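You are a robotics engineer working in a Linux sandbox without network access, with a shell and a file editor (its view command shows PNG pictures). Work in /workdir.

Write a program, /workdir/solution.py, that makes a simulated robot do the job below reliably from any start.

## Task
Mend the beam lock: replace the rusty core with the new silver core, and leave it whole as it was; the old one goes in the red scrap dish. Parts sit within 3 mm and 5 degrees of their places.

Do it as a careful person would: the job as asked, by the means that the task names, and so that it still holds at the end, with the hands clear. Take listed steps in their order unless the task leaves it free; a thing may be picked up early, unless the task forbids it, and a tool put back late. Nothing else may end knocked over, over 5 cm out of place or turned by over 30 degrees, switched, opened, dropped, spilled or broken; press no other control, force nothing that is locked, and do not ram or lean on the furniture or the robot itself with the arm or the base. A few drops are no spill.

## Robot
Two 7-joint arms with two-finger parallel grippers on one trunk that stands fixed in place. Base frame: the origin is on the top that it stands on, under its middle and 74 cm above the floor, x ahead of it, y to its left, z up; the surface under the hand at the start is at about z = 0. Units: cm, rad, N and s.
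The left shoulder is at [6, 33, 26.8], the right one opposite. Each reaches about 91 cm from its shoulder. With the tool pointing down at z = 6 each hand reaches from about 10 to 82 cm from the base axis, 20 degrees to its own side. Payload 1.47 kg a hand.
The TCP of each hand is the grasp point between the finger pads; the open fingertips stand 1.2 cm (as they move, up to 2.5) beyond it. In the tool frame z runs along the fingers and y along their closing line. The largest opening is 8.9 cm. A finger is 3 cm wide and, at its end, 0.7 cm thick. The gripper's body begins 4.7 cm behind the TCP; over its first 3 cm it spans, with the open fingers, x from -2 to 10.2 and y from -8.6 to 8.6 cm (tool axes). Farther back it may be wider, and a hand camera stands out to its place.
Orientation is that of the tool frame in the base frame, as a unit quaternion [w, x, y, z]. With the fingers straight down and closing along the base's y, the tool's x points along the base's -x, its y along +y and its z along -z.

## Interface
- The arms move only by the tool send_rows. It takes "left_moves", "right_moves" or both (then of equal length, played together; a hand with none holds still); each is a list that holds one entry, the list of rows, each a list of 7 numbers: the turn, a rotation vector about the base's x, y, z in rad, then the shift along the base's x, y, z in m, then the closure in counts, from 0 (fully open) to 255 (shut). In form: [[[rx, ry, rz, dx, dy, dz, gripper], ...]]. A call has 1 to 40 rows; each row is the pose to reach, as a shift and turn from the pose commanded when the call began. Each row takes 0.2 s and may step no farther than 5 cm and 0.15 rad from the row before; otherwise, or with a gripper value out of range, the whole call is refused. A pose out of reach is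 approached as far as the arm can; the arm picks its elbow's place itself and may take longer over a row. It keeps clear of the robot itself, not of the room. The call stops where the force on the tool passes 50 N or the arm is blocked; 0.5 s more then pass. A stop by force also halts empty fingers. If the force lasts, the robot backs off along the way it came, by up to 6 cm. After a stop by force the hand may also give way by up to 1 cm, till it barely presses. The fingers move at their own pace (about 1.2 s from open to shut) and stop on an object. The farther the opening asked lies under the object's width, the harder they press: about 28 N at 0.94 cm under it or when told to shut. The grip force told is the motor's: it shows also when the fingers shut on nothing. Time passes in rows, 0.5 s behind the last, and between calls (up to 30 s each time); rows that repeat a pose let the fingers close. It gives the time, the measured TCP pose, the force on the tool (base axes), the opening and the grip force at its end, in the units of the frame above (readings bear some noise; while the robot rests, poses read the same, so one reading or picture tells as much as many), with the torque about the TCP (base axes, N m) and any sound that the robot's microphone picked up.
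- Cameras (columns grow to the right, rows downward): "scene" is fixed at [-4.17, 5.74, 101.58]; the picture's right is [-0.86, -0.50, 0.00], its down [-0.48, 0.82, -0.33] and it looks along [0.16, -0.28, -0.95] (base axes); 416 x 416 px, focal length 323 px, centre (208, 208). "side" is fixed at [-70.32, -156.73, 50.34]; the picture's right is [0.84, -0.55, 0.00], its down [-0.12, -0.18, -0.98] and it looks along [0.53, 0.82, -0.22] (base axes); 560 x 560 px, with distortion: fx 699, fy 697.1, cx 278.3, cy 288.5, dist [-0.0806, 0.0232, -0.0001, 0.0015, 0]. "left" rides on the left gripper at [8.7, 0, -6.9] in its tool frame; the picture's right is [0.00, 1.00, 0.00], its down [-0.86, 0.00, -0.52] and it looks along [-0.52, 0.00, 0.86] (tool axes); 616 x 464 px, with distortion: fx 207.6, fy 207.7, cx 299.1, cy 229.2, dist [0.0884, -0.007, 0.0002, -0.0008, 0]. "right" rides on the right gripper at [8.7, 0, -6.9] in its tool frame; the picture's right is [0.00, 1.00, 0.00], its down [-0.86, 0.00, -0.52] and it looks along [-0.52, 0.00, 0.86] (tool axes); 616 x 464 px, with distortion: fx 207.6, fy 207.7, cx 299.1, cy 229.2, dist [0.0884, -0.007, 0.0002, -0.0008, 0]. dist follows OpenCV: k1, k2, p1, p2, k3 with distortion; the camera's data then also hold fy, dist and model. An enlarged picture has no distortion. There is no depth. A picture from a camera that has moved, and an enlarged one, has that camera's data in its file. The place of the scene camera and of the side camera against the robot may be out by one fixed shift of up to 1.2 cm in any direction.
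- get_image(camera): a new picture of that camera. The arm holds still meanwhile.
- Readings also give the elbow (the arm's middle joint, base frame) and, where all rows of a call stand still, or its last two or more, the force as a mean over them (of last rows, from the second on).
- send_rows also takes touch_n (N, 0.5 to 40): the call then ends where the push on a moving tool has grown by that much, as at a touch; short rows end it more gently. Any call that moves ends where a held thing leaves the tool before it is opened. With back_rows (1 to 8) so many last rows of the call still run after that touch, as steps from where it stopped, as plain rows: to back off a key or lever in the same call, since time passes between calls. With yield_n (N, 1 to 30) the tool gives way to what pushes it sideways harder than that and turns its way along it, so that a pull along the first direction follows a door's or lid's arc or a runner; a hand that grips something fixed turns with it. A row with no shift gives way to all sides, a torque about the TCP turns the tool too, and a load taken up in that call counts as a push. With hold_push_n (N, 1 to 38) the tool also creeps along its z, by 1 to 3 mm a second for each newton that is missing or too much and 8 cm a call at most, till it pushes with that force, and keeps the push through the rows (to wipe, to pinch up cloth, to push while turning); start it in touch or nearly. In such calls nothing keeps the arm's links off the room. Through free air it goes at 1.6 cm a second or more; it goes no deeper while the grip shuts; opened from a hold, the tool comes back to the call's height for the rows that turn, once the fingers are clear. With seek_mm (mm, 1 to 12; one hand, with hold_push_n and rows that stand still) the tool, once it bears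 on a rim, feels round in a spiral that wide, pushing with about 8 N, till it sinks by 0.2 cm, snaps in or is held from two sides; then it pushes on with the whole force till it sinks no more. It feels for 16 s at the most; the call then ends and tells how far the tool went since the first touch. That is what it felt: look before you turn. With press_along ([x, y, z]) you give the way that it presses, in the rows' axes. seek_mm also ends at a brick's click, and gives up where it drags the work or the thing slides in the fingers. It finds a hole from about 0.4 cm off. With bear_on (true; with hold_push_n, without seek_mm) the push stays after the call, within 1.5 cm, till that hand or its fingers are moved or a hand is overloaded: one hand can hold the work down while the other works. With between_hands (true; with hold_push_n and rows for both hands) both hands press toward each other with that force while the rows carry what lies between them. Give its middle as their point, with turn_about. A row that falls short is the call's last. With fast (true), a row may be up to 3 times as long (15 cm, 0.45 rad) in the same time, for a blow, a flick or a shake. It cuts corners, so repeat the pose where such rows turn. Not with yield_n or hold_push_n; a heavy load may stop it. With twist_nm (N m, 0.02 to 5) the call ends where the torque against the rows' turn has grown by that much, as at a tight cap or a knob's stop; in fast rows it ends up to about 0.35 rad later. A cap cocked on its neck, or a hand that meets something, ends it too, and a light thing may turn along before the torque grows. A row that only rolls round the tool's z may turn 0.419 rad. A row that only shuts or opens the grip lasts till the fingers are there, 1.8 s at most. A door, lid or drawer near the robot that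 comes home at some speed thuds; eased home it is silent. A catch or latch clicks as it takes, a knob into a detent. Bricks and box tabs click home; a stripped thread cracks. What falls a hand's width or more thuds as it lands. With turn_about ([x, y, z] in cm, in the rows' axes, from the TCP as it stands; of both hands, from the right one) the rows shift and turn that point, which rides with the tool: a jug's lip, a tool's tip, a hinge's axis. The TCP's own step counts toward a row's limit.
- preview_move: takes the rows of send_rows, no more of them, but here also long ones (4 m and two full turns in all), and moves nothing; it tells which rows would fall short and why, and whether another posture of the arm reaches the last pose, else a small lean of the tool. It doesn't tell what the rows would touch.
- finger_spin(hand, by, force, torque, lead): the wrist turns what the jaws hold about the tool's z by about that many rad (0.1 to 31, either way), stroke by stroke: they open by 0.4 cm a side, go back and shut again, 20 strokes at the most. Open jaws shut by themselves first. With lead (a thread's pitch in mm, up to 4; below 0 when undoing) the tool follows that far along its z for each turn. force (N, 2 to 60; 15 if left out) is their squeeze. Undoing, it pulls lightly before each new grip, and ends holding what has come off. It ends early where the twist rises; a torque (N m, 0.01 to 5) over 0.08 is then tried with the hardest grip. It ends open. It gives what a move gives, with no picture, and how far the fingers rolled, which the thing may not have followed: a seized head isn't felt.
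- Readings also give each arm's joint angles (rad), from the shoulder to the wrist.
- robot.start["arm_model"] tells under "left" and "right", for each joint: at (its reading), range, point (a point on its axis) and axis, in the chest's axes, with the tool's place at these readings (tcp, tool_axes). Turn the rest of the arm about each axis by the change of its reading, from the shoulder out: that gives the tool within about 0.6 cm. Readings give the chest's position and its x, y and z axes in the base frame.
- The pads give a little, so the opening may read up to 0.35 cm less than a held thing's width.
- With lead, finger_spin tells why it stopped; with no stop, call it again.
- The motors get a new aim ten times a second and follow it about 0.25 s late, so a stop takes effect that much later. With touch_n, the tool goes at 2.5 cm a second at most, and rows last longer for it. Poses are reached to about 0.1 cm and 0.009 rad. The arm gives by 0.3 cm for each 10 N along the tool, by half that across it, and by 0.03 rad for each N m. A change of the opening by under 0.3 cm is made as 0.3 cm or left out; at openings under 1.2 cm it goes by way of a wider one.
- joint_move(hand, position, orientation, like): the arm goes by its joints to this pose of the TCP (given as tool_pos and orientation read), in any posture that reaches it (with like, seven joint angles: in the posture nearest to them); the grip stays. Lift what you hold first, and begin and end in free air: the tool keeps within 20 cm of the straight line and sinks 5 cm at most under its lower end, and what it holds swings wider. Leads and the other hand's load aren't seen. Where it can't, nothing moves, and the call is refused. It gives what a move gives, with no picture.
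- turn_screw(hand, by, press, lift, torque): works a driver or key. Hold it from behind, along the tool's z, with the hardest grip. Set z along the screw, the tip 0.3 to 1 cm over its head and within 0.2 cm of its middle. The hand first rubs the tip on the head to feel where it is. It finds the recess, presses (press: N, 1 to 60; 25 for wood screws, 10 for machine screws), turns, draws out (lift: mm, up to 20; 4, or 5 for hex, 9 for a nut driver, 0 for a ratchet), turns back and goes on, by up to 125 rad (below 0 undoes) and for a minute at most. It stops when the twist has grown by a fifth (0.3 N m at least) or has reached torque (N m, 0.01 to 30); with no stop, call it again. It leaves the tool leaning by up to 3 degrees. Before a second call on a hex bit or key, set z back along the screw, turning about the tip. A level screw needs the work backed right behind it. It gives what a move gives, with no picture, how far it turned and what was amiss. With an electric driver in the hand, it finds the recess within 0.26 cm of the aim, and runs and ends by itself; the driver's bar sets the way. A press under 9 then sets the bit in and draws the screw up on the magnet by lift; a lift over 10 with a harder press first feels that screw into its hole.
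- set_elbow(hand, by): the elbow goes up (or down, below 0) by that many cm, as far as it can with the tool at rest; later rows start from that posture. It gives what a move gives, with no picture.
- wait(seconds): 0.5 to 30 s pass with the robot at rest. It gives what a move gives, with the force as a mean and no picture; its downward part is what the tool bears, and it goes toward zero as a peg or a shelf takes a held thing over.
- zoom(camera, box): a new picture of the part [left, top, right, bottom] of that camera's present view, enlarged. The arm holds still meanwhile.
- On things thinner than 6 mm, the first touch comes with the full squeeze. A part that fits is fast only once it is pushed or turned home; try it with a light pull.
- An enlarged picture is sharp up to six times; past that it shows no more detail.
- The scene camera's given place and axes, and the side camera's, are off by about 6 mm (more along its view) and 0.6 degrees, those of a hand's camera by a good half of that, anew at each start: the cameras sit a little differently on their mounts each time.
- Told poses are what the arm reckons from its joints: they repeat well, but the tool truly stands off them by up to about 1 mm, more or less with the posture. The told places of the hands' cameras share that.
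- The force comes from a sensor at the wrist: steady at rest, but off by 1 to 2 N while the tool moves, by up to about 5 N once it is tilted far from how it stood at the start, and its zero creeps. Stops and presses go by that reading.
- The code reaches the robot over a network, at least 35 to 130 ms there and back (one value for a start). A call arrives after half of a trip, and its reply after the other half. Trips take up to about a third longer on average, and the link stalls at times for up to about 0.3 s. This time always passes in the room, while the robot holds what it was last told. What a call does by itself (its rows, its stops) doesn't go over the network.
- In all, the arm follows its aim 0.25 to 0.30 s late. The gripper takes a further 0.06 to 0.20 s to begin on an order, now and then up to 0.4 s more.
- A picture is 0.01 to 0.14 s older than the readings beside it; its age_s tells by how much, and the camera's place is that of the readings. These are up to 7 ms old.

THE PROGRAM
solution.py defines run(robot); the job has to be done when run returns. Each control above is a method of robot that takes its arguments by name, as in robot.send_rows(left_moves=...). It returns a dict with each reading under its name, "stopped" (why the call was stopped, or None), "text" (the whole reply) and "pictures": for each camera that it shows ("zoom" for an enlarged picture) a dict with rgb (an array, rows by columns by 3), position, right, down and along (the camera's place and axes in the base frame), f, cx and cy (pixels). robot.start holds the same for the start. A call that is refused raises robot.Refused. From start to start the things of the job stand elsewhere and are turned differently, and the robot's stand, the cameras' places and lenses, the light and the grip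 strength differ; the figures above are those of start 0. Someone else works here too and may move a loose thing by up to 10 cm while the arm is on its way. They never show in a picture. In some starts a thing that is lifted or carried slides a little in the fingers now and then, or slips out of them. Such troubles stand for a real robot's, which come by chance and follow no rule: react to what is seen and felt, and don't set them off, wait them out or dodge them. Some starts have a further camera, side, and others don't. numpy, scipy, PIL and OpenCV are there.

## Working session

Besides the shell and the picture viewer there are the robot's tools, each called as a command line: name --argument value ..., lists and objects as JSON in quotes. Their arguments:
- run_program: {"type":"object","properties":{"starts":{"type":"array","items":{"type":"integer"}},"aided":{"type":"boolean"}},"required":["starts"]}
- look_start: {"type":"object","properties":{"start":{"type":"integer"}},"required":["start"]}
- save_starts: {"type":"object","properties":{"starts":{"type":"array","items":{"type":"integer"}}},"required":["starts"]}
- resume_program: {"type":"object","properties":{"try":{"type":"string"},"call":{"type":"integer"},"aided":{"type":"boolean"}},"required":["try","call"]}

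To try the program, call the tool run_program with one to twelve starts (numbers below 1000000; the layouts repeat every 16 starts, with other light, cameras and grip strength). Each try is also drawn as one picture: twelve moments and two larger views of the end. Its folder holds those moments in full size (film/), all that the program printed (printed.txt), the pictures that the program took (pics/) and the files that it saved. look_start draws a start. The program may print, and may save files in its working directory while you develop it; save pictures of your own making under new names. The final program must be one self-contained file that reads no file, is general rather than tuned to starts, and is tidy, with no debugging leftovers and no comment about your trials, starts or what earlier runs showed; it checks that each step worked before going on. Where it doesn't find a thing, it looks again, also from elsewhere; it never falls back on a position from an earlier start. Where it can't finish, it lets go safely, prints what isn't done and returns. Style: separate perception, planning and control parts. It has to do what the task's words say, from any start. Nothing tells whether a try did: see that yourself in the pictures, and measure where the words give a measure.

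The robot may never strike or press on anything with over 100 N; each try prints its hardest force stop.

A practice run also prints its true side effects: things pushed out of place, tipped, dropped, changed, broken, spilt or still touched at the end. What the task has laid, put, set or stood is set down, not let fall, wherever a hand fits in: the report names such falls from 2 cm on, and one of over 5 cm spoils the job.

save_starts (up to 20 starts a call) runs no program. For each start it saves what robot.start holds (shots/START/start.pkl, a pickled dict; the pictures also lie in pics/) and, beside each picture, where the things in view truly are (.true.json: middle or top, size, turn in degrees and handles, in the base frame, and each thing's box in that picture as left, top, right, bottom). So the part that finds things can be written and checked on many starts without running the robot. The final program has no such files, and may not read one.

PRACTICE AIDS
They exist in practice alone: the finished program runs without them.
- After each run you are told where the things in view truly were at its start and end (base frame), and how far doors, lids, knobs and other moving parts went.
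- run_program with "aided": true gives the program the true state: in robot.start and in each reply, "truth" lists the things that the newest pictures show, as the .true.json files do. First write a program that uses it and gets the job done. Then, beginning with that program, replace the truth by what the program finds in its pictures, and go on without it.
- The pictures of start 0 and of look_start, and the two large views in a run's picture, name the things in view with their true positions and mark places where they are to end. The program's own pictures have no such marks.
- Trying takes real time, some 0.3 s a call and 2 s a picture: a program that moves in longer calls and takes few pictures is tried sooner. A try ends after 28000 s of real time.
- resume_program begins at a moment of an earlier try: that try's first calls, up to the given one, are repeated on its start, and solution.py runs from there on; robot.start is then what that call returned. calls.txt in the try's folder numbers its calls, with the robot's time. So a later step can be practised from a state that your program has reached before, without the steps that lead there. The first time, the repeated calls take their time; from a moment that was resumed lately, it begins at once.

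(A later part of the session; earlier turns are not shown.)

View /workdir/dev/scenes0.png

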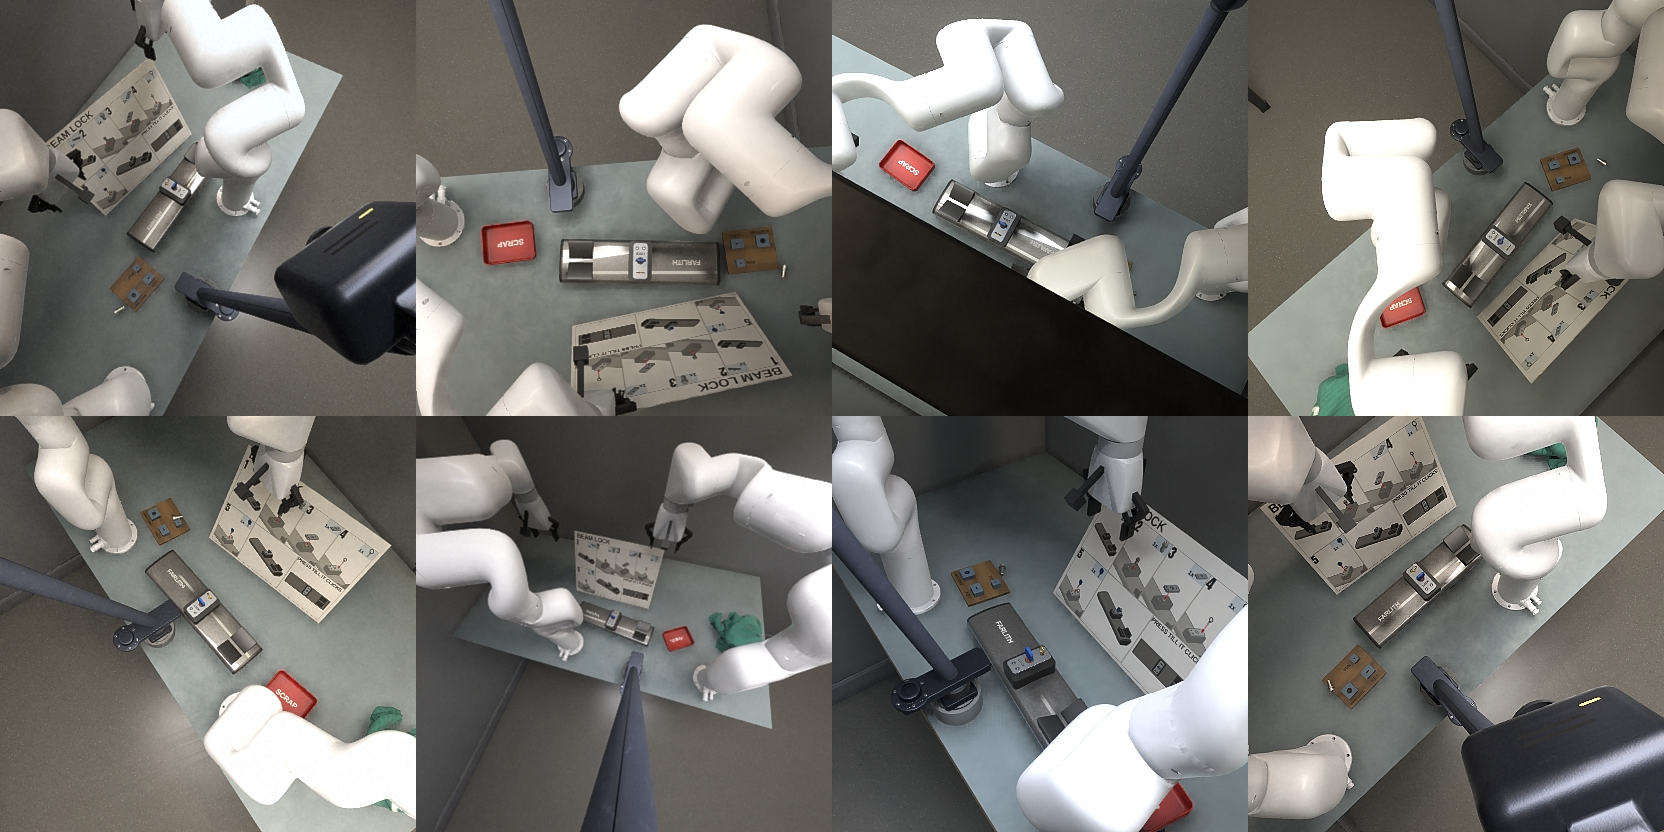

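View /workdir/dev/scenes1.png

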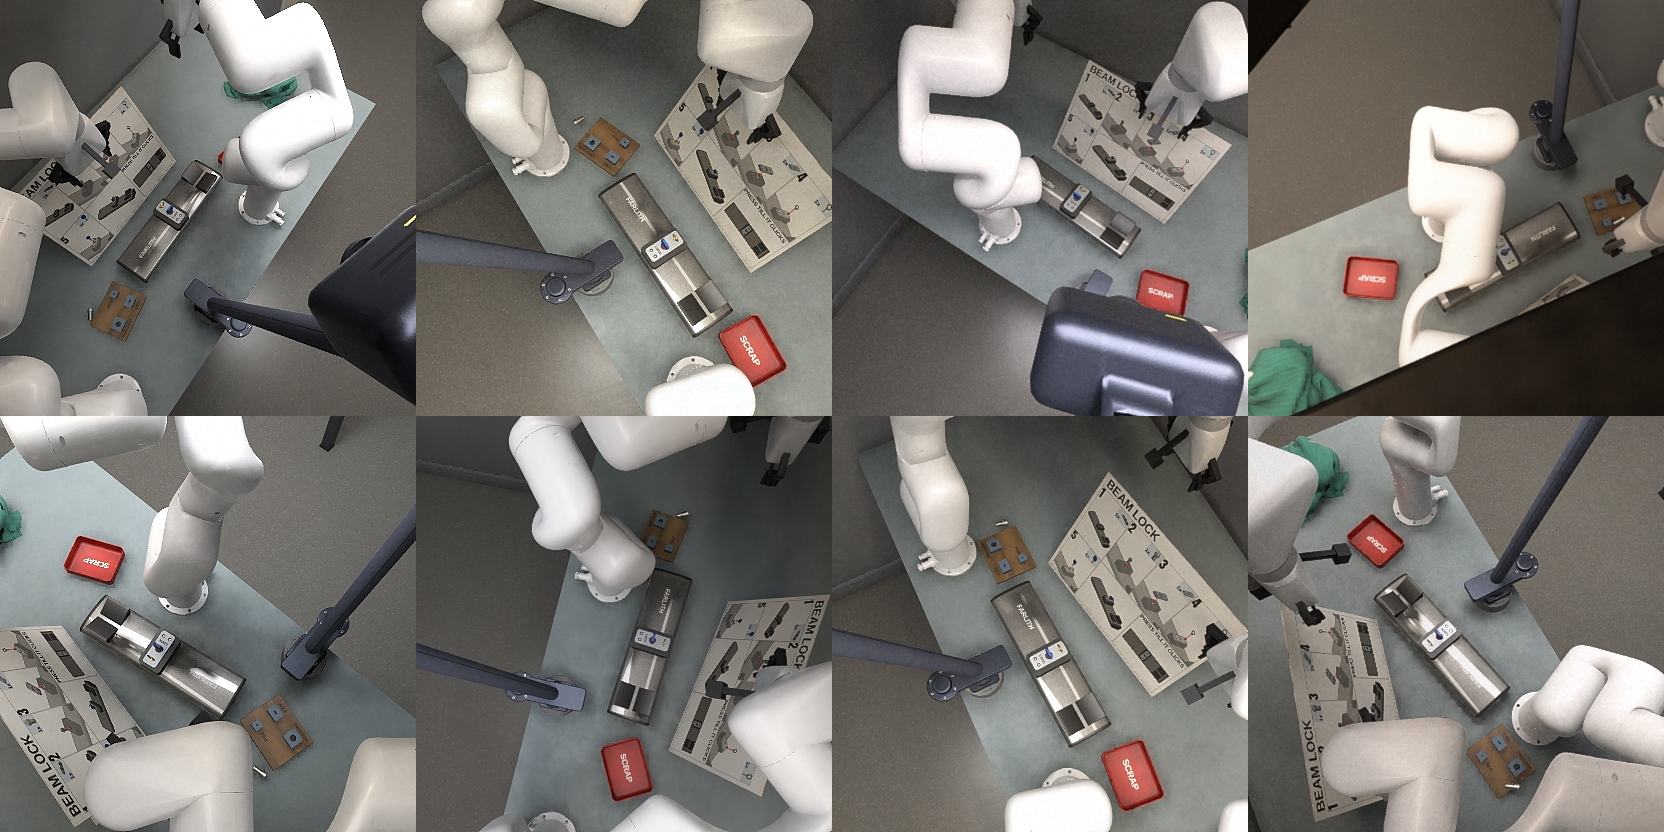

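```bash
cd /workdir; cat > dev/base.py <<'E'
import numpy as np, cv2, pickle
from scipy.spatial.transform import Rotation as Rot
def q2R(q): return Rot.from_quat([q[1],q[2],q[3],q[0]]).as_matrix()
def R2q(R):
    q=Rot.from_matrix(R).as_quat(); return [float(q[3]),float(q[0]),float(q[1]),float(q[2])]
R0=np.diag([-1.,1,-1])
def Rz(d): return Rot.from_euler('z',d,degrees=True).as_matrix()
def Ry(d): return Rot.from_euler('y',d,degrees=True).as_matrix()
def Rx(d): return Rot.from_euler('x',d,degrees=True).as_matrix()
class Arm:
    def __init__(s,robot,side):
        s.r=robot; s.side=side; s.last=robot.start
        s.p=np.array(s.last[side+'_tool_pos'],float); s.R=q2R(s.last[side+'_orientation']); s.g=0
    def rows(s,p,R,g,step=4.0,rstep=0.13,hold=0):
        d=np.array(p,float)-s.p; rv=Rot.from_matrix(R@s.R.T).as_rotvec()
        n=max(1,int(np.ceil(max(np.linalg.norm(d)/step,np.linalg.norm(rv)/rstep))))
        rows=[[*(rv*k/n),*(d*k/n/100),g] for k in range(1,n+1)]
        rows+= [rows[-1]]*hold
        return [[float(x) for x in r] for r in rows]
    def go(s,p=None,R=None,g=None,step=4.0,rstep=0.13,hold=0,**kw):
        p=s.p if p is None else np.array(p,float); R=s.R if R is None else R; g=s.g if g is None else g
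        rows=s.rows(p,R,g,step,rstep,hold)
        o=s.r.send_rows(**{s.side+'_moves':[rows]},**kw)
        s.last=o; s.g=g
        if o['stopped']:
            s.p=np.array(o[s.side+'_tool_pos'],float); s.R=q2R(o[s.side+'_orientation'])
        else: s.p=p; s.R=R
        print(s.side,'go',np.round(p,2),'->',o[s.side+'_tool_pos'],'F',o[s.side+'_force'],'M',o[s.side+'_moment'],'w',o[s.side+'_grip_width'],o[s.side+'_grip_force'],'stop',o['stopped'],'t',o['t'])
        return o
    def zoom(s,c,half):
        pic=s.r.get_image(camera=s.side)['pictures'][s.side]
        u,v=project(pic,c)
        return s.r.zoom(camera=s.side,box=[int(u-half),int(v-half*0.75),int(u+half),int(v+half*0.75)])
def project(pic,P):
    d=np.asarray(P,float)-pic['position']
    z=d@pic['along']; x=d@pic['right']/z; y=d@pic['down']/z
    if 'dist' in pic:
        k1,k2,p1,p2,k3=pic['dist']; r2=x*x+y*y; k=1+k1*r2+k2*r2*r2+k3*r2**3
        x,y=x*k+2*p1*x*y+p2*(r2+2*x*x),y*k+p1*(r2+2*y*y)+2*p2*x*y
    return np.stack([pic['f']*x+pic['cx'],pic.get('fy',pic['f'])*y+pic['cy']],-1)
def truth(o,name):
    for t in o['truth']:
        if t['name']==name: return t
E
cat > dev/e1.py <<'E'
def run(robot):
    print(robot.start.get('truth'))
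    A=Arm(robot,'right')
    A.go([30,-27,34])
    o=A.go([22,-27,34],Ry(-25)@R0)
    print(o['text']); print(list(o['pictures']))
    o=robot.get_image(camera='right')
    pic=o['pictures']['right']
    for y in(-16,-26,-36,-44):
      for x,z in((45,19),(39.5,7)):
        u,v=project(pic,[x-(-26-y)*0.2,y,z])
        o=robot.zoom(camera='right',box=[int(u-60),int(v-60),int(u+60),int(v+60)])
    print(o['text'],{k:(v if k!='rgb' else v.shape) for k,v in o['pictures']['zoom'].items()})
    A.go([23.3,-23.7,24],R0)
    A.go([23.3,-23.7,16],R0)
    A.zoom([23.3,-23.7,8.5],80)
    A.go([23.3,-23.7,16],Rz(80)@R0)
    A.zoom([23.3,-23.7,8.5],80)
    A.go([23.3,-23.7,16],Rz(-80)@R0)
    A.zoom([23.3,-23.7,8.5],80)
    A.go([23.3,-23.7,30],R0)
    A.go([25,-45,30],R0)
    L=Arm(robot,'left')
    L.go([22,7,30]); L.go([22,7,10])
    L.zoom([19.2,6.6,1],120)
    L.go([21,15.7,6])
    L.zoom([19.4,15.7,1],60)
    L.go([21,15.7,6],Rz(50)@R0)
    L.zoom([19.4,15.7,1],60)
E
cat dev/base.py dev/e1.py > solution.py
```

```text
(no output)
```

run_program --starts '[0]' --aided true

```text
start 0: the program ran to its end; ended at 25 s after 33 calls; force stops 0; side effects: none; picture: runs/002_start0/film.png
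truly, at the start (base frame, cm): carrier beam middle [23.3, -23.7, 4.2], turned -94.0 degrees; new silver core middle [19.4, 15.7, 0.9], turned 140.0 degrees; retaining plate middle [23.3, -23.7, 8.1], turned -94.0 degrees; ring pin middle [26.1, -23.9, 8.5], turned -94.0 degrees; blue key middle [23.3, -23.7, 8.8], turned -94.0 degrees; rusty core middle [23.3, -23.7, 6.9], turned -94.0 degrees; scrap dish top [15.0, -55.0, 0.4], turned -97.0 degrees; beam lock leaflet middle [45.4, -29.0, 13.3], turned -102.0 degrees; core stand middle [19.2, 6.6, 1.2], turned -100.0 degrees; red scrap dish middle [15.0, -55.0, 1.5], turned -97.0 degrees
truly, at the end (base frame, cm): carrier beam middle [23.3, -23.7, 4.2], turned -94.0 degrees; new silver core middle [19.4, 15.7, 0.9], turned 140.0 degrees; retaining plate middle [23.3, -23.7, 8.1], turned -94.0 degrees; ring pin middle [26.1, -23.9, 8.5], turned -94.0 degrees; blue key middle [23.3, -23.7, 8.8], turned -94.0 degrees; scrap dish top [15.0, -55.0, 0.4], turned -97.0 degrees; core stand middle [19.2, 6.6, 1.2], turned -100.0 degrees; beam lock leaflet middle [45.4, -29.0, 13.3], turned -102.0 degrees; core set box middle [23.5, 13.5, -31.3], turned -90.0 degrees; red scrap dish middle [15.0, -55.0, 1.5], turned -97.0 degrees; brown carton left bottom flap middle [26.5, -3.0, -32.1], turned to 0.0 degrees (shut 90.0, open 0.0)
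truly, parts that move: brown carton left bottom flap turns from 90 (shut) to 0 (open) degrees: 0 at the start, 0 to 0 on the way, 0 at the end; brown carton front bottom flap turns from 90 (shut) to 0 (open) degrees: 0 at the start, 0 to 0 on the way, 0 at the end
[ 30. -27.  34.] -> [29.96, -27.0, 34.0] F [0.0, -0.2, 0.0] M [0.02, -0.01, 0.0] w 8.88 0.0 stop None t 1.9
right go [ 22. -27.  34.] -> [21.93, -27.01, 34.02] F [-0.6, -0.3, -0.1] M [0.05, -0.07, 0.02] w 8.88 0.1 stop None t 3.3
t: 3.3
left_tool_pos: [39.02, -3.54, 29.75]
left_orientation: [0.0, 0.0, 1.0, 0.0]
left_force: [0.0, 0.1, -0.1]
left_moment: [-0.01, -0.01, 0.0]
left_grip_width: 8.88
left_grip_force: 0.1
left_joint angles: [0.637, 0.045, 0.204, 1.791, -0.009, 1.307, -2.299]
left_elbow: [10.5, 28.3, 55.8]
right_tool_pos: [21.93, -27.01, 34.02]
right_orientation: [0.218, -0.001, 0.976, -0.001]
right_force: [-0.6, -0.3, -0.1]
right_moment: [0.05, -0.07, 0.02]
right_grip_width: 8.88
right_grip_force: 0.1
right_joint angles: [-0.672, -1.71, 0.243, 2.656, 0.518, 1.789, 2.697]
right_elbow: [-16.5, -13.49, 27.78]
right joints allow a turn about the tool's z of: [0.524, -6.283]
chest position: [0.01, 0.01, 26.8]
chest axes: [[1.0, 0.0, 0.0], [0.0, 1.0, 0.0], [0.0, 0.0, 1.0]]
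[]
3.97 times; it has an f, cx and cy of its own {'position': array([ 11.16, -27.07,  36.76]), 'right': array([-0.002 ,  1.    , -0.0032]), 'down': array([0.5589, 0.0038, 0.8292]), 'along': array([ 8.292e-01, -2.000e-04, -5.589e-01]), 'f': 824.5, 'cx': 681.1, 'cy': 477.9, 'age_s': 0.044, 'rgb': (462, 616, 3)}
right go [ 23.3 -23.7  24. ] -> [23.3, -23.68, 23.99] F [-0.2, 0.2, 0.1] M [-0.03, -0.04, 0.0] w 8.88 0.1 stop None t 5.8
right go [ 23.3 -23.7  16. ] -> [23.29, -23.71, 21.77] F [-0.2, 0.4, 0.1] M [-0.06, -0.03, -0.01] w 8.88 0.1 stop None t 6.9
right go [ 23.3 -23.7  16. ] -> [23.32, -23.7, 21.72] F [0.1, 0.2, -0.3] M [-0.04, 0.01, -0.01] w 8.88 0.1 stop None t 9.8
right go [ 23.3 -23.7  16. ] -> [23.31, -23.68, 21.72] F [-0.1, 0.1, 0.2] M [-0.02, -0.02, 0.0] w 8.88 0.1 stop None t 12.9
right go [ 23.3 -23.7  30. ] -> [23.29, -23.71, 35.73] F [0.1, -0.1, 0.0] M [0.02, 0.0, 0.0] w 8.88 0.0 stop None t 15.8
right go [ 25. -45.  30.] -> [24.99, -44.91, 35.75] F [-0.3, -0.1, 0.1] M [0.01, -0.06, 0.0] w 8.88 0.0 stop None t 18.3
left go [22.  7. 30.] -> [21.96, 7.08, 29.94] F [0.2, 0.1, 0.0] M [-0.01, 0.03, 0.01] w 8.88 0.1 stop None t 20.2
left go [22.  7. 10.] -> [21.94, 7.03, 10.04] F [-0.3, 0.0, 0.1] M [-0.01, -0.05, 0.01] w 8.88 0.0 stop None t 21.8
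left go [21.  15.7  6. ] -> [21.0, 15.68, 5.99] F [0.2, 0.3, 0.1] M [-0.05, 0.02, -0.01] w 8.88 0.1 stop None t 23.1
left go [21.  15.7  6. ] -> [20.99, 15.76, 6.0] F [0.0, 0.4, -0.1] M [-0.07, 0.0, 0.0] w 8.88 0.0 stop None t 25.2
```

```bash
cd /workdir; ls runs/*; ls runs/002_start0/pics; cat runs/002_start0/calls.txt; head -c 1500 runs/002_start0/printed.txt
```

```text
calls.txt
film
film.png
pics
printed.txt
solution.py
000_left.json
000_left.png
000_right.json
000_right.png
000_scene.json
000_scene.png
000_side.json
000_side.png
003_right.json
003_right.png
004_zoom.json
004_zoom.png
005_zoom.json
005_zoom.png
006_zoom.json
006_zoom.png
007_zoom.json
007_zoom.png
008_zoom.json
008_zoom.png
009_zoom.json
009_zoom.png
010_zoom.json
010_zoom.png
011_zoom.json
011_zoom.png
015_right.json
015_right.png
016_zoom.json
016_zoom.png
018_right.json
018_right.png
019_zoom.json
019_zoom.png
022_right.json
022_right.png
023_zoom.json
023_zoom.png
029_left.json
029_left.png
030_zoom.json
030_zoom.png
032_left.json
032_left.png
033_zoom.json
033_zoom.png
036_left.json
036_left.png
037_zoom.json
037_zoom.png
1 1.9 s send_rows
2 3.3 s send_rows
3 3.4 s get_image
4 3.4 s zoom
5 3.5 s zoom
6 3.5 s zoom
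7 3.6 s zoom
8 3.7 s zoom
9 3.7 s zoom
10 3.8 s zoom
11 3.8 s zoom
12 5.8 s send_rows
13 6.9 s send_rows
14 7.0 s get_image
15 7.0 s zoom
16 9.8 s send_rows
17 9.8 s get_image
18 9.9 s zoom
19 12.9 s send_rows
20 12.9 s get_image
21 13.0 s zoom
22 15.8 s send_rows
23 18.3 s send_rows
24 20.2 s send_rows
25 21.8 s send_rows
26 21.8 s get_image
27 21.9 s zoom
28 23.1 s send_rows
29 23.1 s get_image
30 23.2 s zoom
31 25.2 s send_rows
32 25.2 s get_image
33 25.3 s zoom
[{'name': 'carrier beam', 'centre': [23.3, -23.7, 4.2], 'size': [39.6, 10.9, 8.4], 'yaw': -94.0, 'tilt': 0, 'foot_top_z': [0.0, 8.4]}, {'name': 'new silver core', 'centre': [19.4, 15.7, 0.9], 'size': [1.9, 1.9, 3.2], 'yaw': 140.0, 'tilt': 81, 'foot_top_z': [-0.7, 2.4]}, {'name': 'retaining plate', 'centre': [23.3, -23.7, 8.1], 'size': [3.4, 8.4, 0.8], 'yaw': -94.0, 'tilt': 0, 'foot_top_z': [7.7, 8.5]}, {'name': 'ring pin', 'centre': [26.1, -23.9, 8.5], 'size': [2.2, 0.7, 4.7], 'yaw': -94.0, 'tilt': 0, 'foot_top_z': [6.2, 10.9]}, {'name': 'blue key', 'centre': [23.3, -23.7, 8.8], 'size': [2.4, 0.6, 5.3], 'yaw': -94.0, 'tilt': 0, 'foot_top_z': [6.2, 11.4]}, {'name': 'rusty core', 'centre': [23.3, -23.7, 6.9], 'size': [1.9, 1.9, 3.2], 'yaw': -94.0, 'tilt': 0, 'foot_top_z': [5.3, 8.5]}, {'name': 'scrap dish', 'top': [15.0, -55.0, 0.4], 'size': [12.4, 9.4], 'yaw': -97.0}, {'name': 'beam lock leaflet', 'centre': [45.4, -29.0, 13.3], 'size': [42.0, 19.3, 26.5], 'yaw': -102.0, 'tilt': 0, 'foot_top_z': [0.0, 26.5]}, {'name': 'core stand', 'centre': [19.2, 6.6, 1.2], 'size': [13.0, 11.0, 2.3], 'yaw': -100.0, 'tilt': 0, 'foot_top_z': [0.0, 2.3]}, {'name': 'red scrap dish', 'centre': [15.0, -55.0, 1.5], 'size': [13.0, 10.0, 3.0], 'yaw': -97.0, 'tilt': 0, 'foot_top_z': [0.0, 3.0]}]
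right go [ 30. -27.  34.] -> [29.96, -27.0, 34.0] F [0.0, -0.2, 0.0] M [0.02, -0.01, 0.0] w 8.88 0.0 stop None t 1.9
right go [ 22. -27.  34.] -> [21.93, -27.01, 34.02] F [-0.6, -0.3, -0.1] M [0.05, -0.07, 0.02
```

View /workdir/runs/002_start0/film.png

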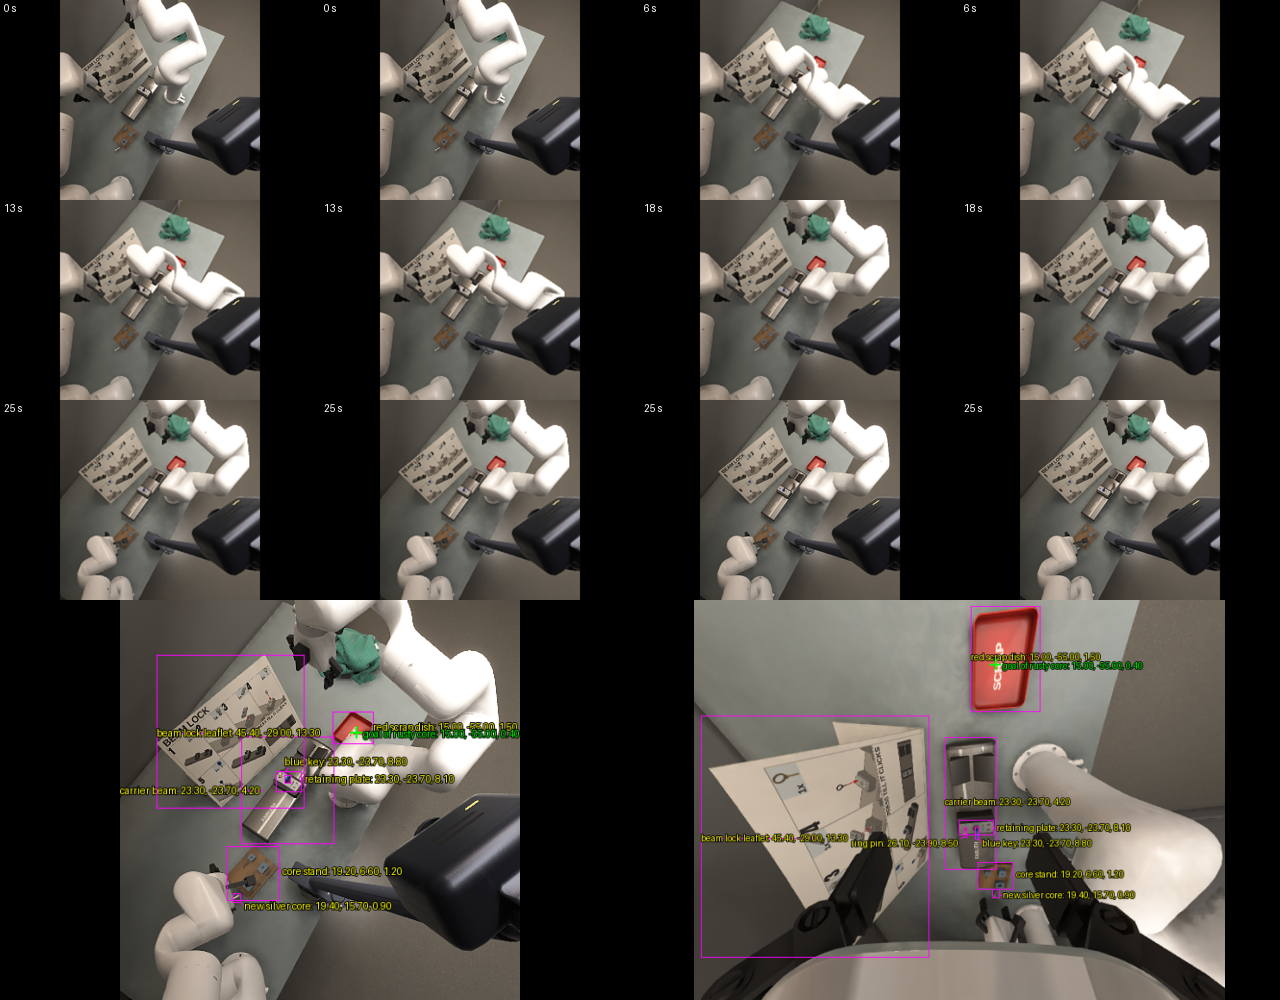

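```bash
cd /workdir; cat > dev/mont.py <<'E'
import sys
from PIL import Image
def mont(out,files,cols,rot=0,scale=1):
    ims=[Image.open(f).convert('RGB').rotate(rot,expand=True) for f in files]
    if scale!=1: ims=[i.resize((int(i.width*scale),int(i.height*scale)),Image.LANCZOS) for i in ims]
    w=max(i.width for i in ims);h=max(i.height for i in ims)
    W=Image.new('RGB',(w*cols,h*((len(ims)+cols-1)//cols)))
    for j,i in enumerate(ims): W.paste(i,(w*(j%cols),h*(j//cols)))
    W.save(out)
if __name__=='__main__':
    mont(sys.argv[1],sys.argv[5:],int(sys.argv[2]),int(sys.argv[3]),float(sys.argv[4]))
E
P=runs/002_start0/pics; python3 dev/mont.py dev/m.png 3 180 1 $P/004_zoom.png $P/006_zoom.png $P/008_zoom.png $P/005_zoom.png $P/007_zoom.png $P/009_zoom.png $P/010_zoom.png $P/011_zoom.png $P/003_right.png
python3 dev/mont.py dev/m2.png 3 180 1 $P/016_zoom.png $P/019_zoom.png $P/023_zoom.png $P/030_zoom.png $P/033_zoom.png $P/037_zoom.png $P/015_right.png $P/029_left.png $P/036_left.png
```

```text
(no output)
```

View /workdir/dev/m.png

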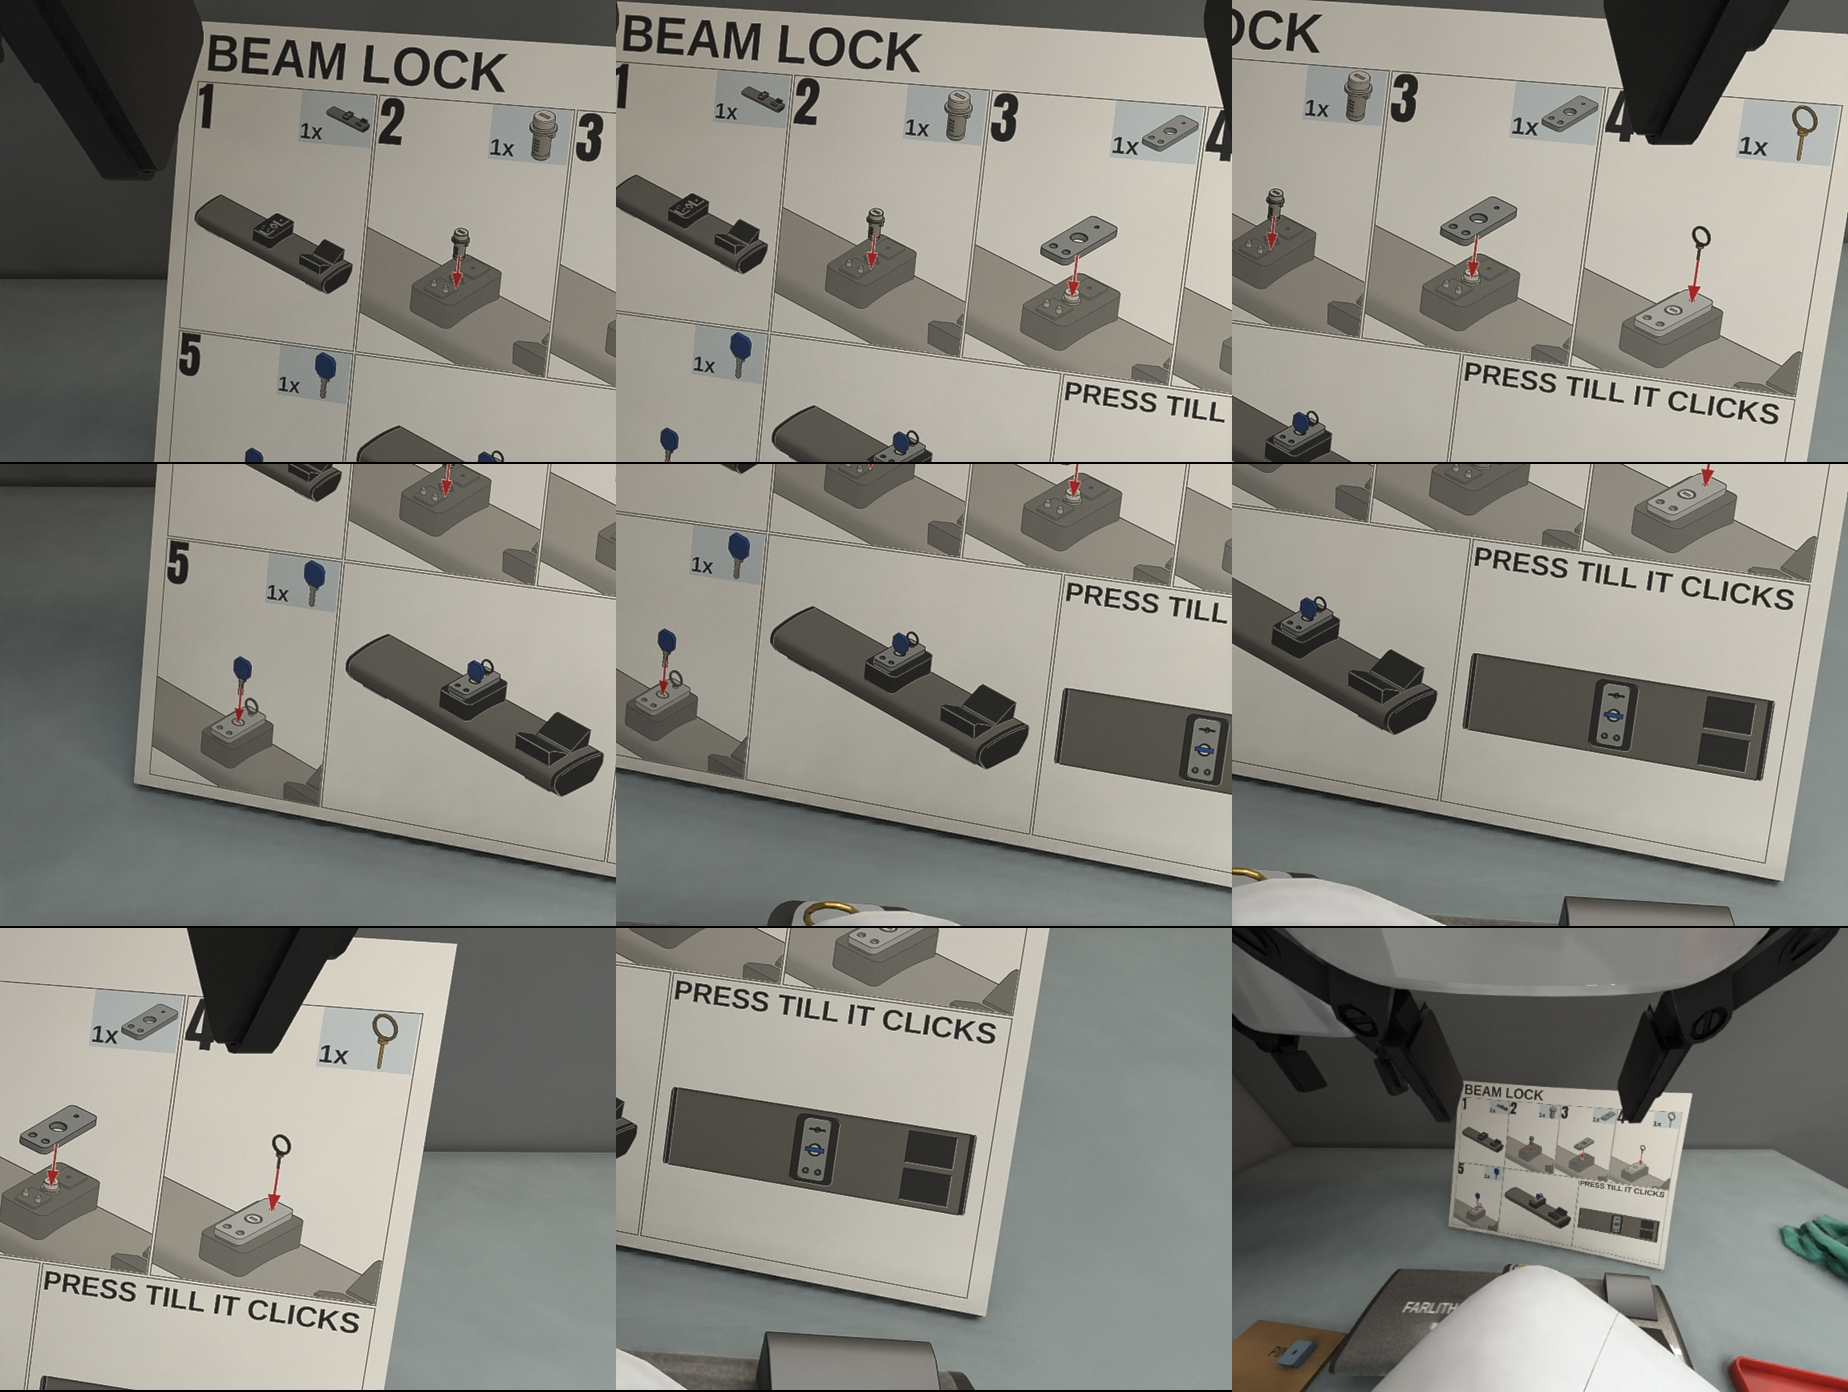

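View /workdir/dev/m2.png

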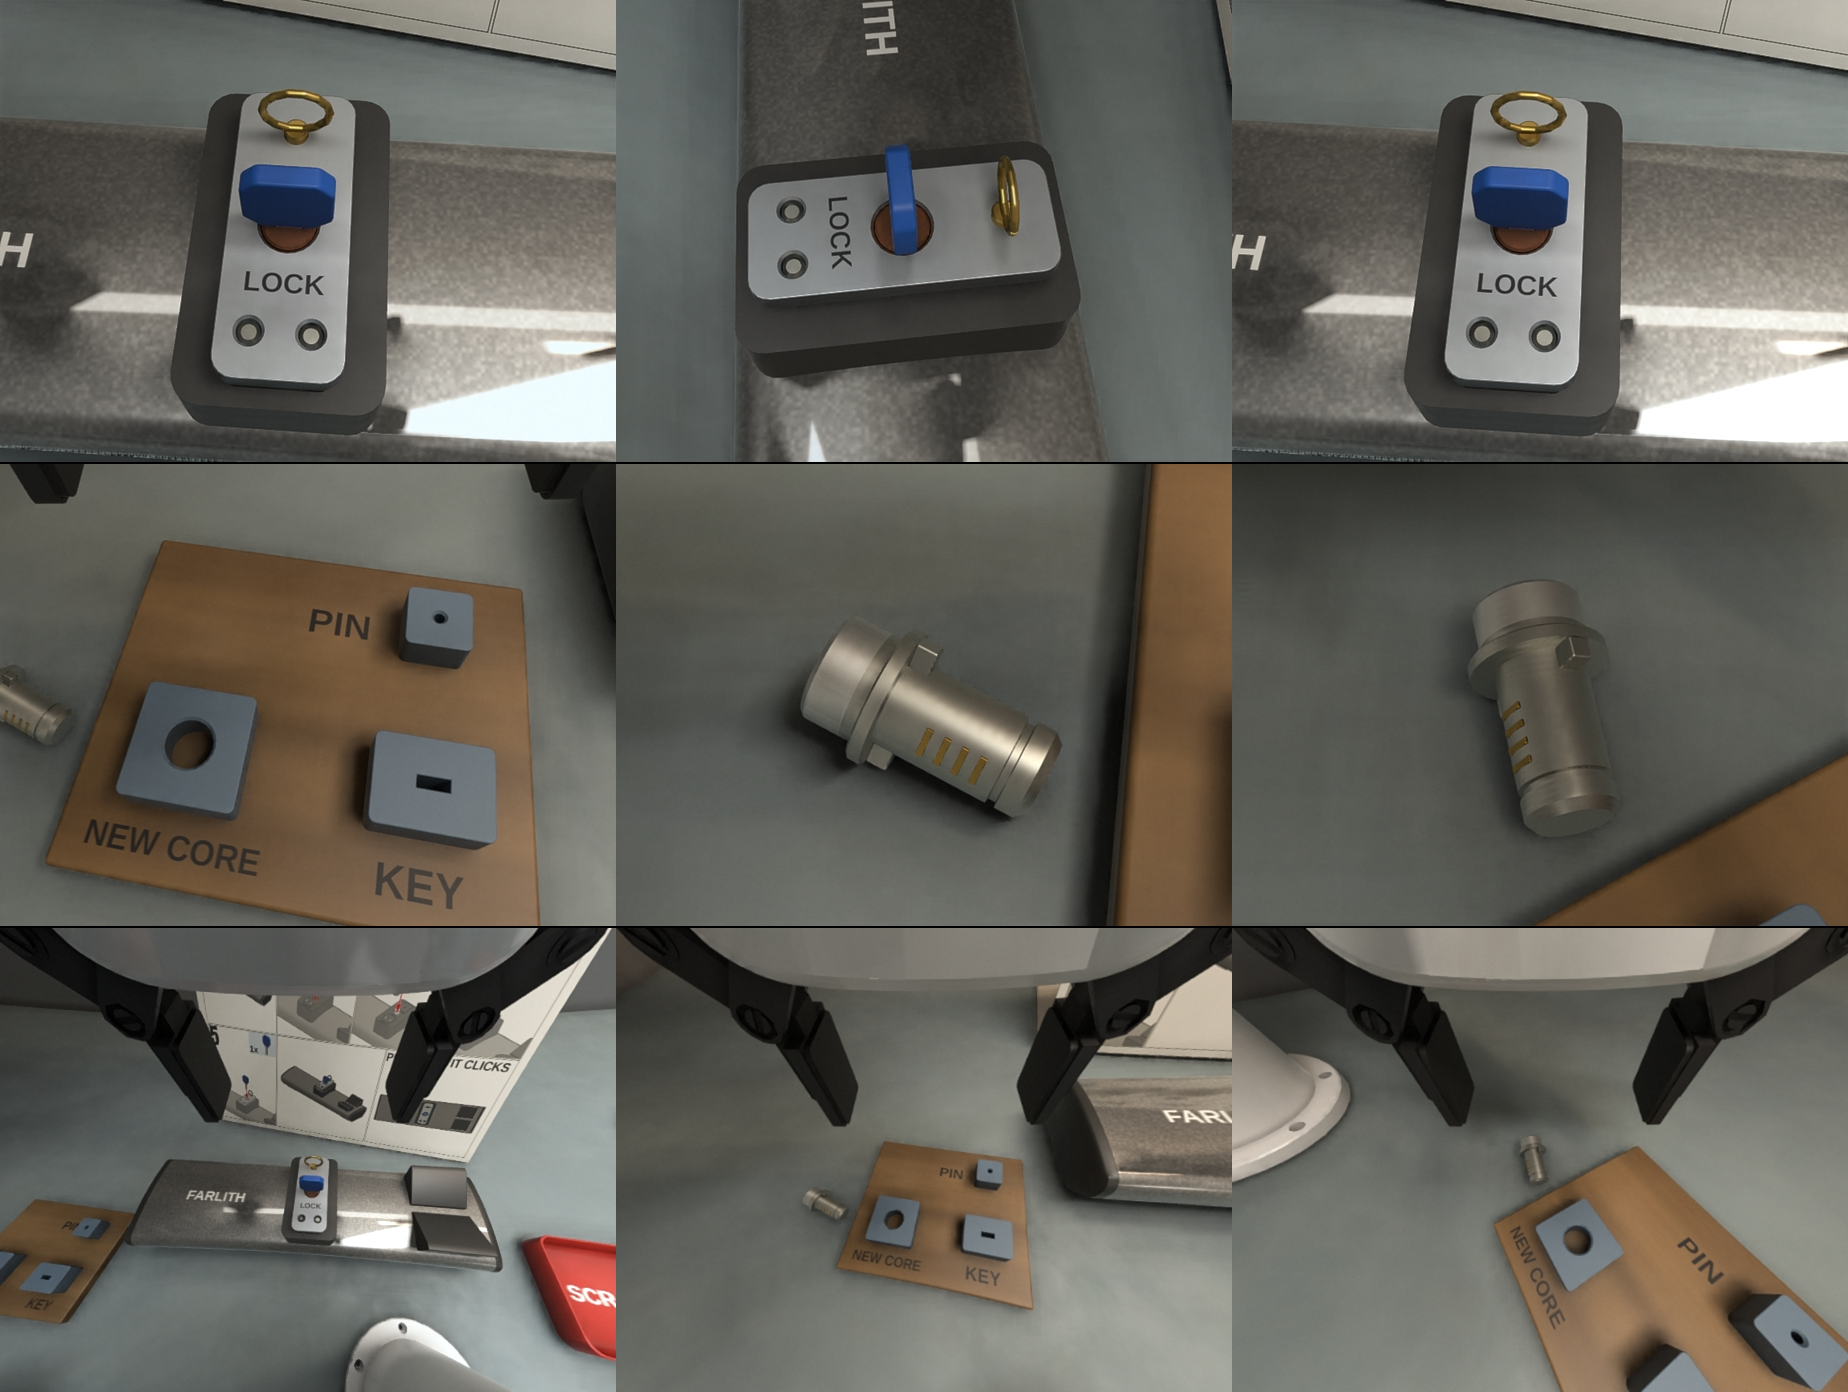

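```bash
cd /workdir; cat > dev/e2.py <<'E'
import time
def run(robot):
    A=Arm(robot,'right'); L=Arm(robot,'left')
    def pv(A,p,R):
        d=np.array(p,float)-A.p; rv=Rot.from_matrix(R@A.R.T).as_rotvec()
        r1=[*rv,d[0]/100,d[1]/100,0,128]; r2=[*rv,*(d/100),128]
        t=time.time()
        try:
            o=robot.preview_move(**{A.side+'_moves':[[[float(x) for x in r1],[float(x) for x in r2]]]})
        except robot.Refused as e:
            print('refused',e); return
        print(A.side,p,round(time.time()-t,2),repr(o['text']))
        return o
    o=pv(A,[23.3,-23.7,10.5],R0); print(o.keys())
    for yaw in(0,90,-90,179):
        print('yaw',yaw)
        pv(A,[23.3,-23.7,10.5],Rz(yaw)@R0)
        pv(L,[23.3,-23.7,10.5],Rz(yaw)@R0)
        pv(A,[15,-55,5],Rz(yaw)@R0)
        pv(A,[20.6,-33.5,5],Rz(yaw)@R0)
        pv(L,[18.7,37.2,5],Rz(yaw)@R0)
        pv(A,[18.7,37.2,5],Rz(yaw)@R0)
        pv(A,[13.6,-2.7,10.5],Rz(yaw)@R0)
        pv(L,[13.6,-2.7,10.5],Rz(yaw)@R0)
        pv(L,[17.6,49.3,5],Rz(yaw)@R0)
        pv(A,[17.6,49.3,5],Rz(yaw)@R0)
E
cat dev/base.py dev/e2.py > solution.py
```

```text
(no output)
```

run_program --starts '[0]' --aided true

```text
start 0: the program ran to its end; ended at 2 s after 41 calls; force stops 0; side effects: none; picture: runs/003_start0/film.png
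truly, at the start (base frame, cm): carrier beam middle [23.3, -23.7, 4.2], turned -94.0 degrees; new silver core middle [19.4, 15.7, 0.9], turned 140.0 degrees; retaining plate middle [23.3, -23.7, 8.1], turned -94.0 degrees; ring pin middle [26.1, -23.9, 8.5], turned -94.0 degrees; blue key middle [23.3, -23.7, 8.8], turned -94.0 degrees; rusty core middle [23.3, -23.7, 6.9], turned -94.0 degrees; scrap dish top [15.0, -55.0, 0.4], turned -97.0 degrees; beam lock leaflet middle [45.4, -29.0, 13.3], turned -102.0 degrees; core stand middle [19.2, 6.6, 1.2], turned -100.0 degrees; red scrap dish middle [15.0, -55.0, 1.5], turned -97.0 degrees
truly, at the end (base frame, cm): carrier beam middle [23.3, -23.7, 4.2], turned -94.0 degrees; new silver core middle [19.4, 15.7, 0.9], turned 140.0 degrees; retaining plate middle [23.3, -23.7, 8.1], turned -94.0 degrees; ring pin middle [26.1, -23.9, 8.5], turned -94.0 degrees; blue key middle [23.3, -23.7, 8.8], turned -94.0 degrees; rusty core middle [23.3, -23.7, 6.9], turned -94.0 degrees; scrap dish top [15.0, -55.0, 0.4], turned -97.0 degrees; beam lock leaflet middle [45.4, -29.0, 13.3], turned -102.0 degrees; core stand middle [19.2, 6.6, 1.2], turned -100.0 degrees; red scrap dish middle [15.0, -55.0, 1.5], turned -97.0 degrees
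meet the robot's body; short by 27.9 cm and 0.0 rad; no clear posture reaches the last pose from here; it does with the tool turned by [0.0, 0.262, 0.0] rad about the base axes)"
left [18.7, 37.2, 5] 0.36 "left hand would fall short: row 2 (row 2: the arm would meet the robot's body; short by 24.0 cm and 0.0 rad; no clear posture reaches the last pose from here)"
right [18.7, 37.2, 5] 0.37 "right hand would fall short: row 1, 2 (row 1: the arm would meet the robot's body; short by 50.6 cm and 0.908 rad; no clear posture reaches the last pose from here)"
right [13.6, -2.7, 10.5] 0.33 "right hand would fall short: row 1, 2 (row 1: the arm would meet the robot's body; short by 16.8 cm and 0.506 rad; another posture of the arm reaches the last pose)"
left [13.6, -2.7, 10.5] 0.1 'every row is in reach'
left [17.6, 49.3, 5] 0.35 "left hand would fall short: row 1, 2 (row 1: the arm would meet the robot's body; short by 4.5 cm and 0.122 rad; another posture of the arm reaches the last pose)"
right [17.6, 49.3, 5] 0.41 "right hand would fall short: row 1, 2 (row 1: the arm would meet the robot's body; short by 61.5 cm and 0.96 rad; no clear posture reaches the last pose from here)"
yaw 179
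right [23.3, -23.7, 10.5] 0.11 'every row is in reach'
left [23.3, -23.7, 10.5] 0.53 'left hand would fall short: row 2 (row 2: the arm would meet the other arm; short by 14.9 cm and 0.0 rad; another posture of the arm reaches the last pose)'
right [15, -55, 5] 0.11 'every row is in reach'
right [20.6, -33.5, 5] 0.57 'right hand would fall short: row 2 (row 2: joint 2, 4 at its end (1 is at the shoulder); short by 4.2 cm and 0.0 rad; another posture of the arm reaches the last pose)'
left [18.7, 37.2, 5] 0.5 'left hand would fall short: row 2 (row 2: joint 2, 4 at its end (1 is at the shoulder); short by 5.7 cm and 0.0 rad; another posture of the arm reaches the last pose)'
right [18.7, 37.2, 5] 0.53 'right hand would fall short: row 1, 2 (row 1: the arm would meet the other arm; short by 45.1 cm and 1.588 rad; no clear posture reaches the last pose from here; it does with the tool turned by [0.192, 0.175, 0.0] rad about the base axes)'
right [13.6, -2.7, 10.5] 0.11 'every row is in reach'
left [13.6, -2.7, 10.5] 0.11 'every row is in reach'
left [17.6, 49.3, 5] 0.11 'every row is in reach'
right [17.6, 49.3, 5] 0.52 'right hand would fall short: row 1, 2 (row 1: the arm would meet the other arm; short by 57.9 cm and 1.798 rad; no clear posture reaches the last pose from here)'
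```

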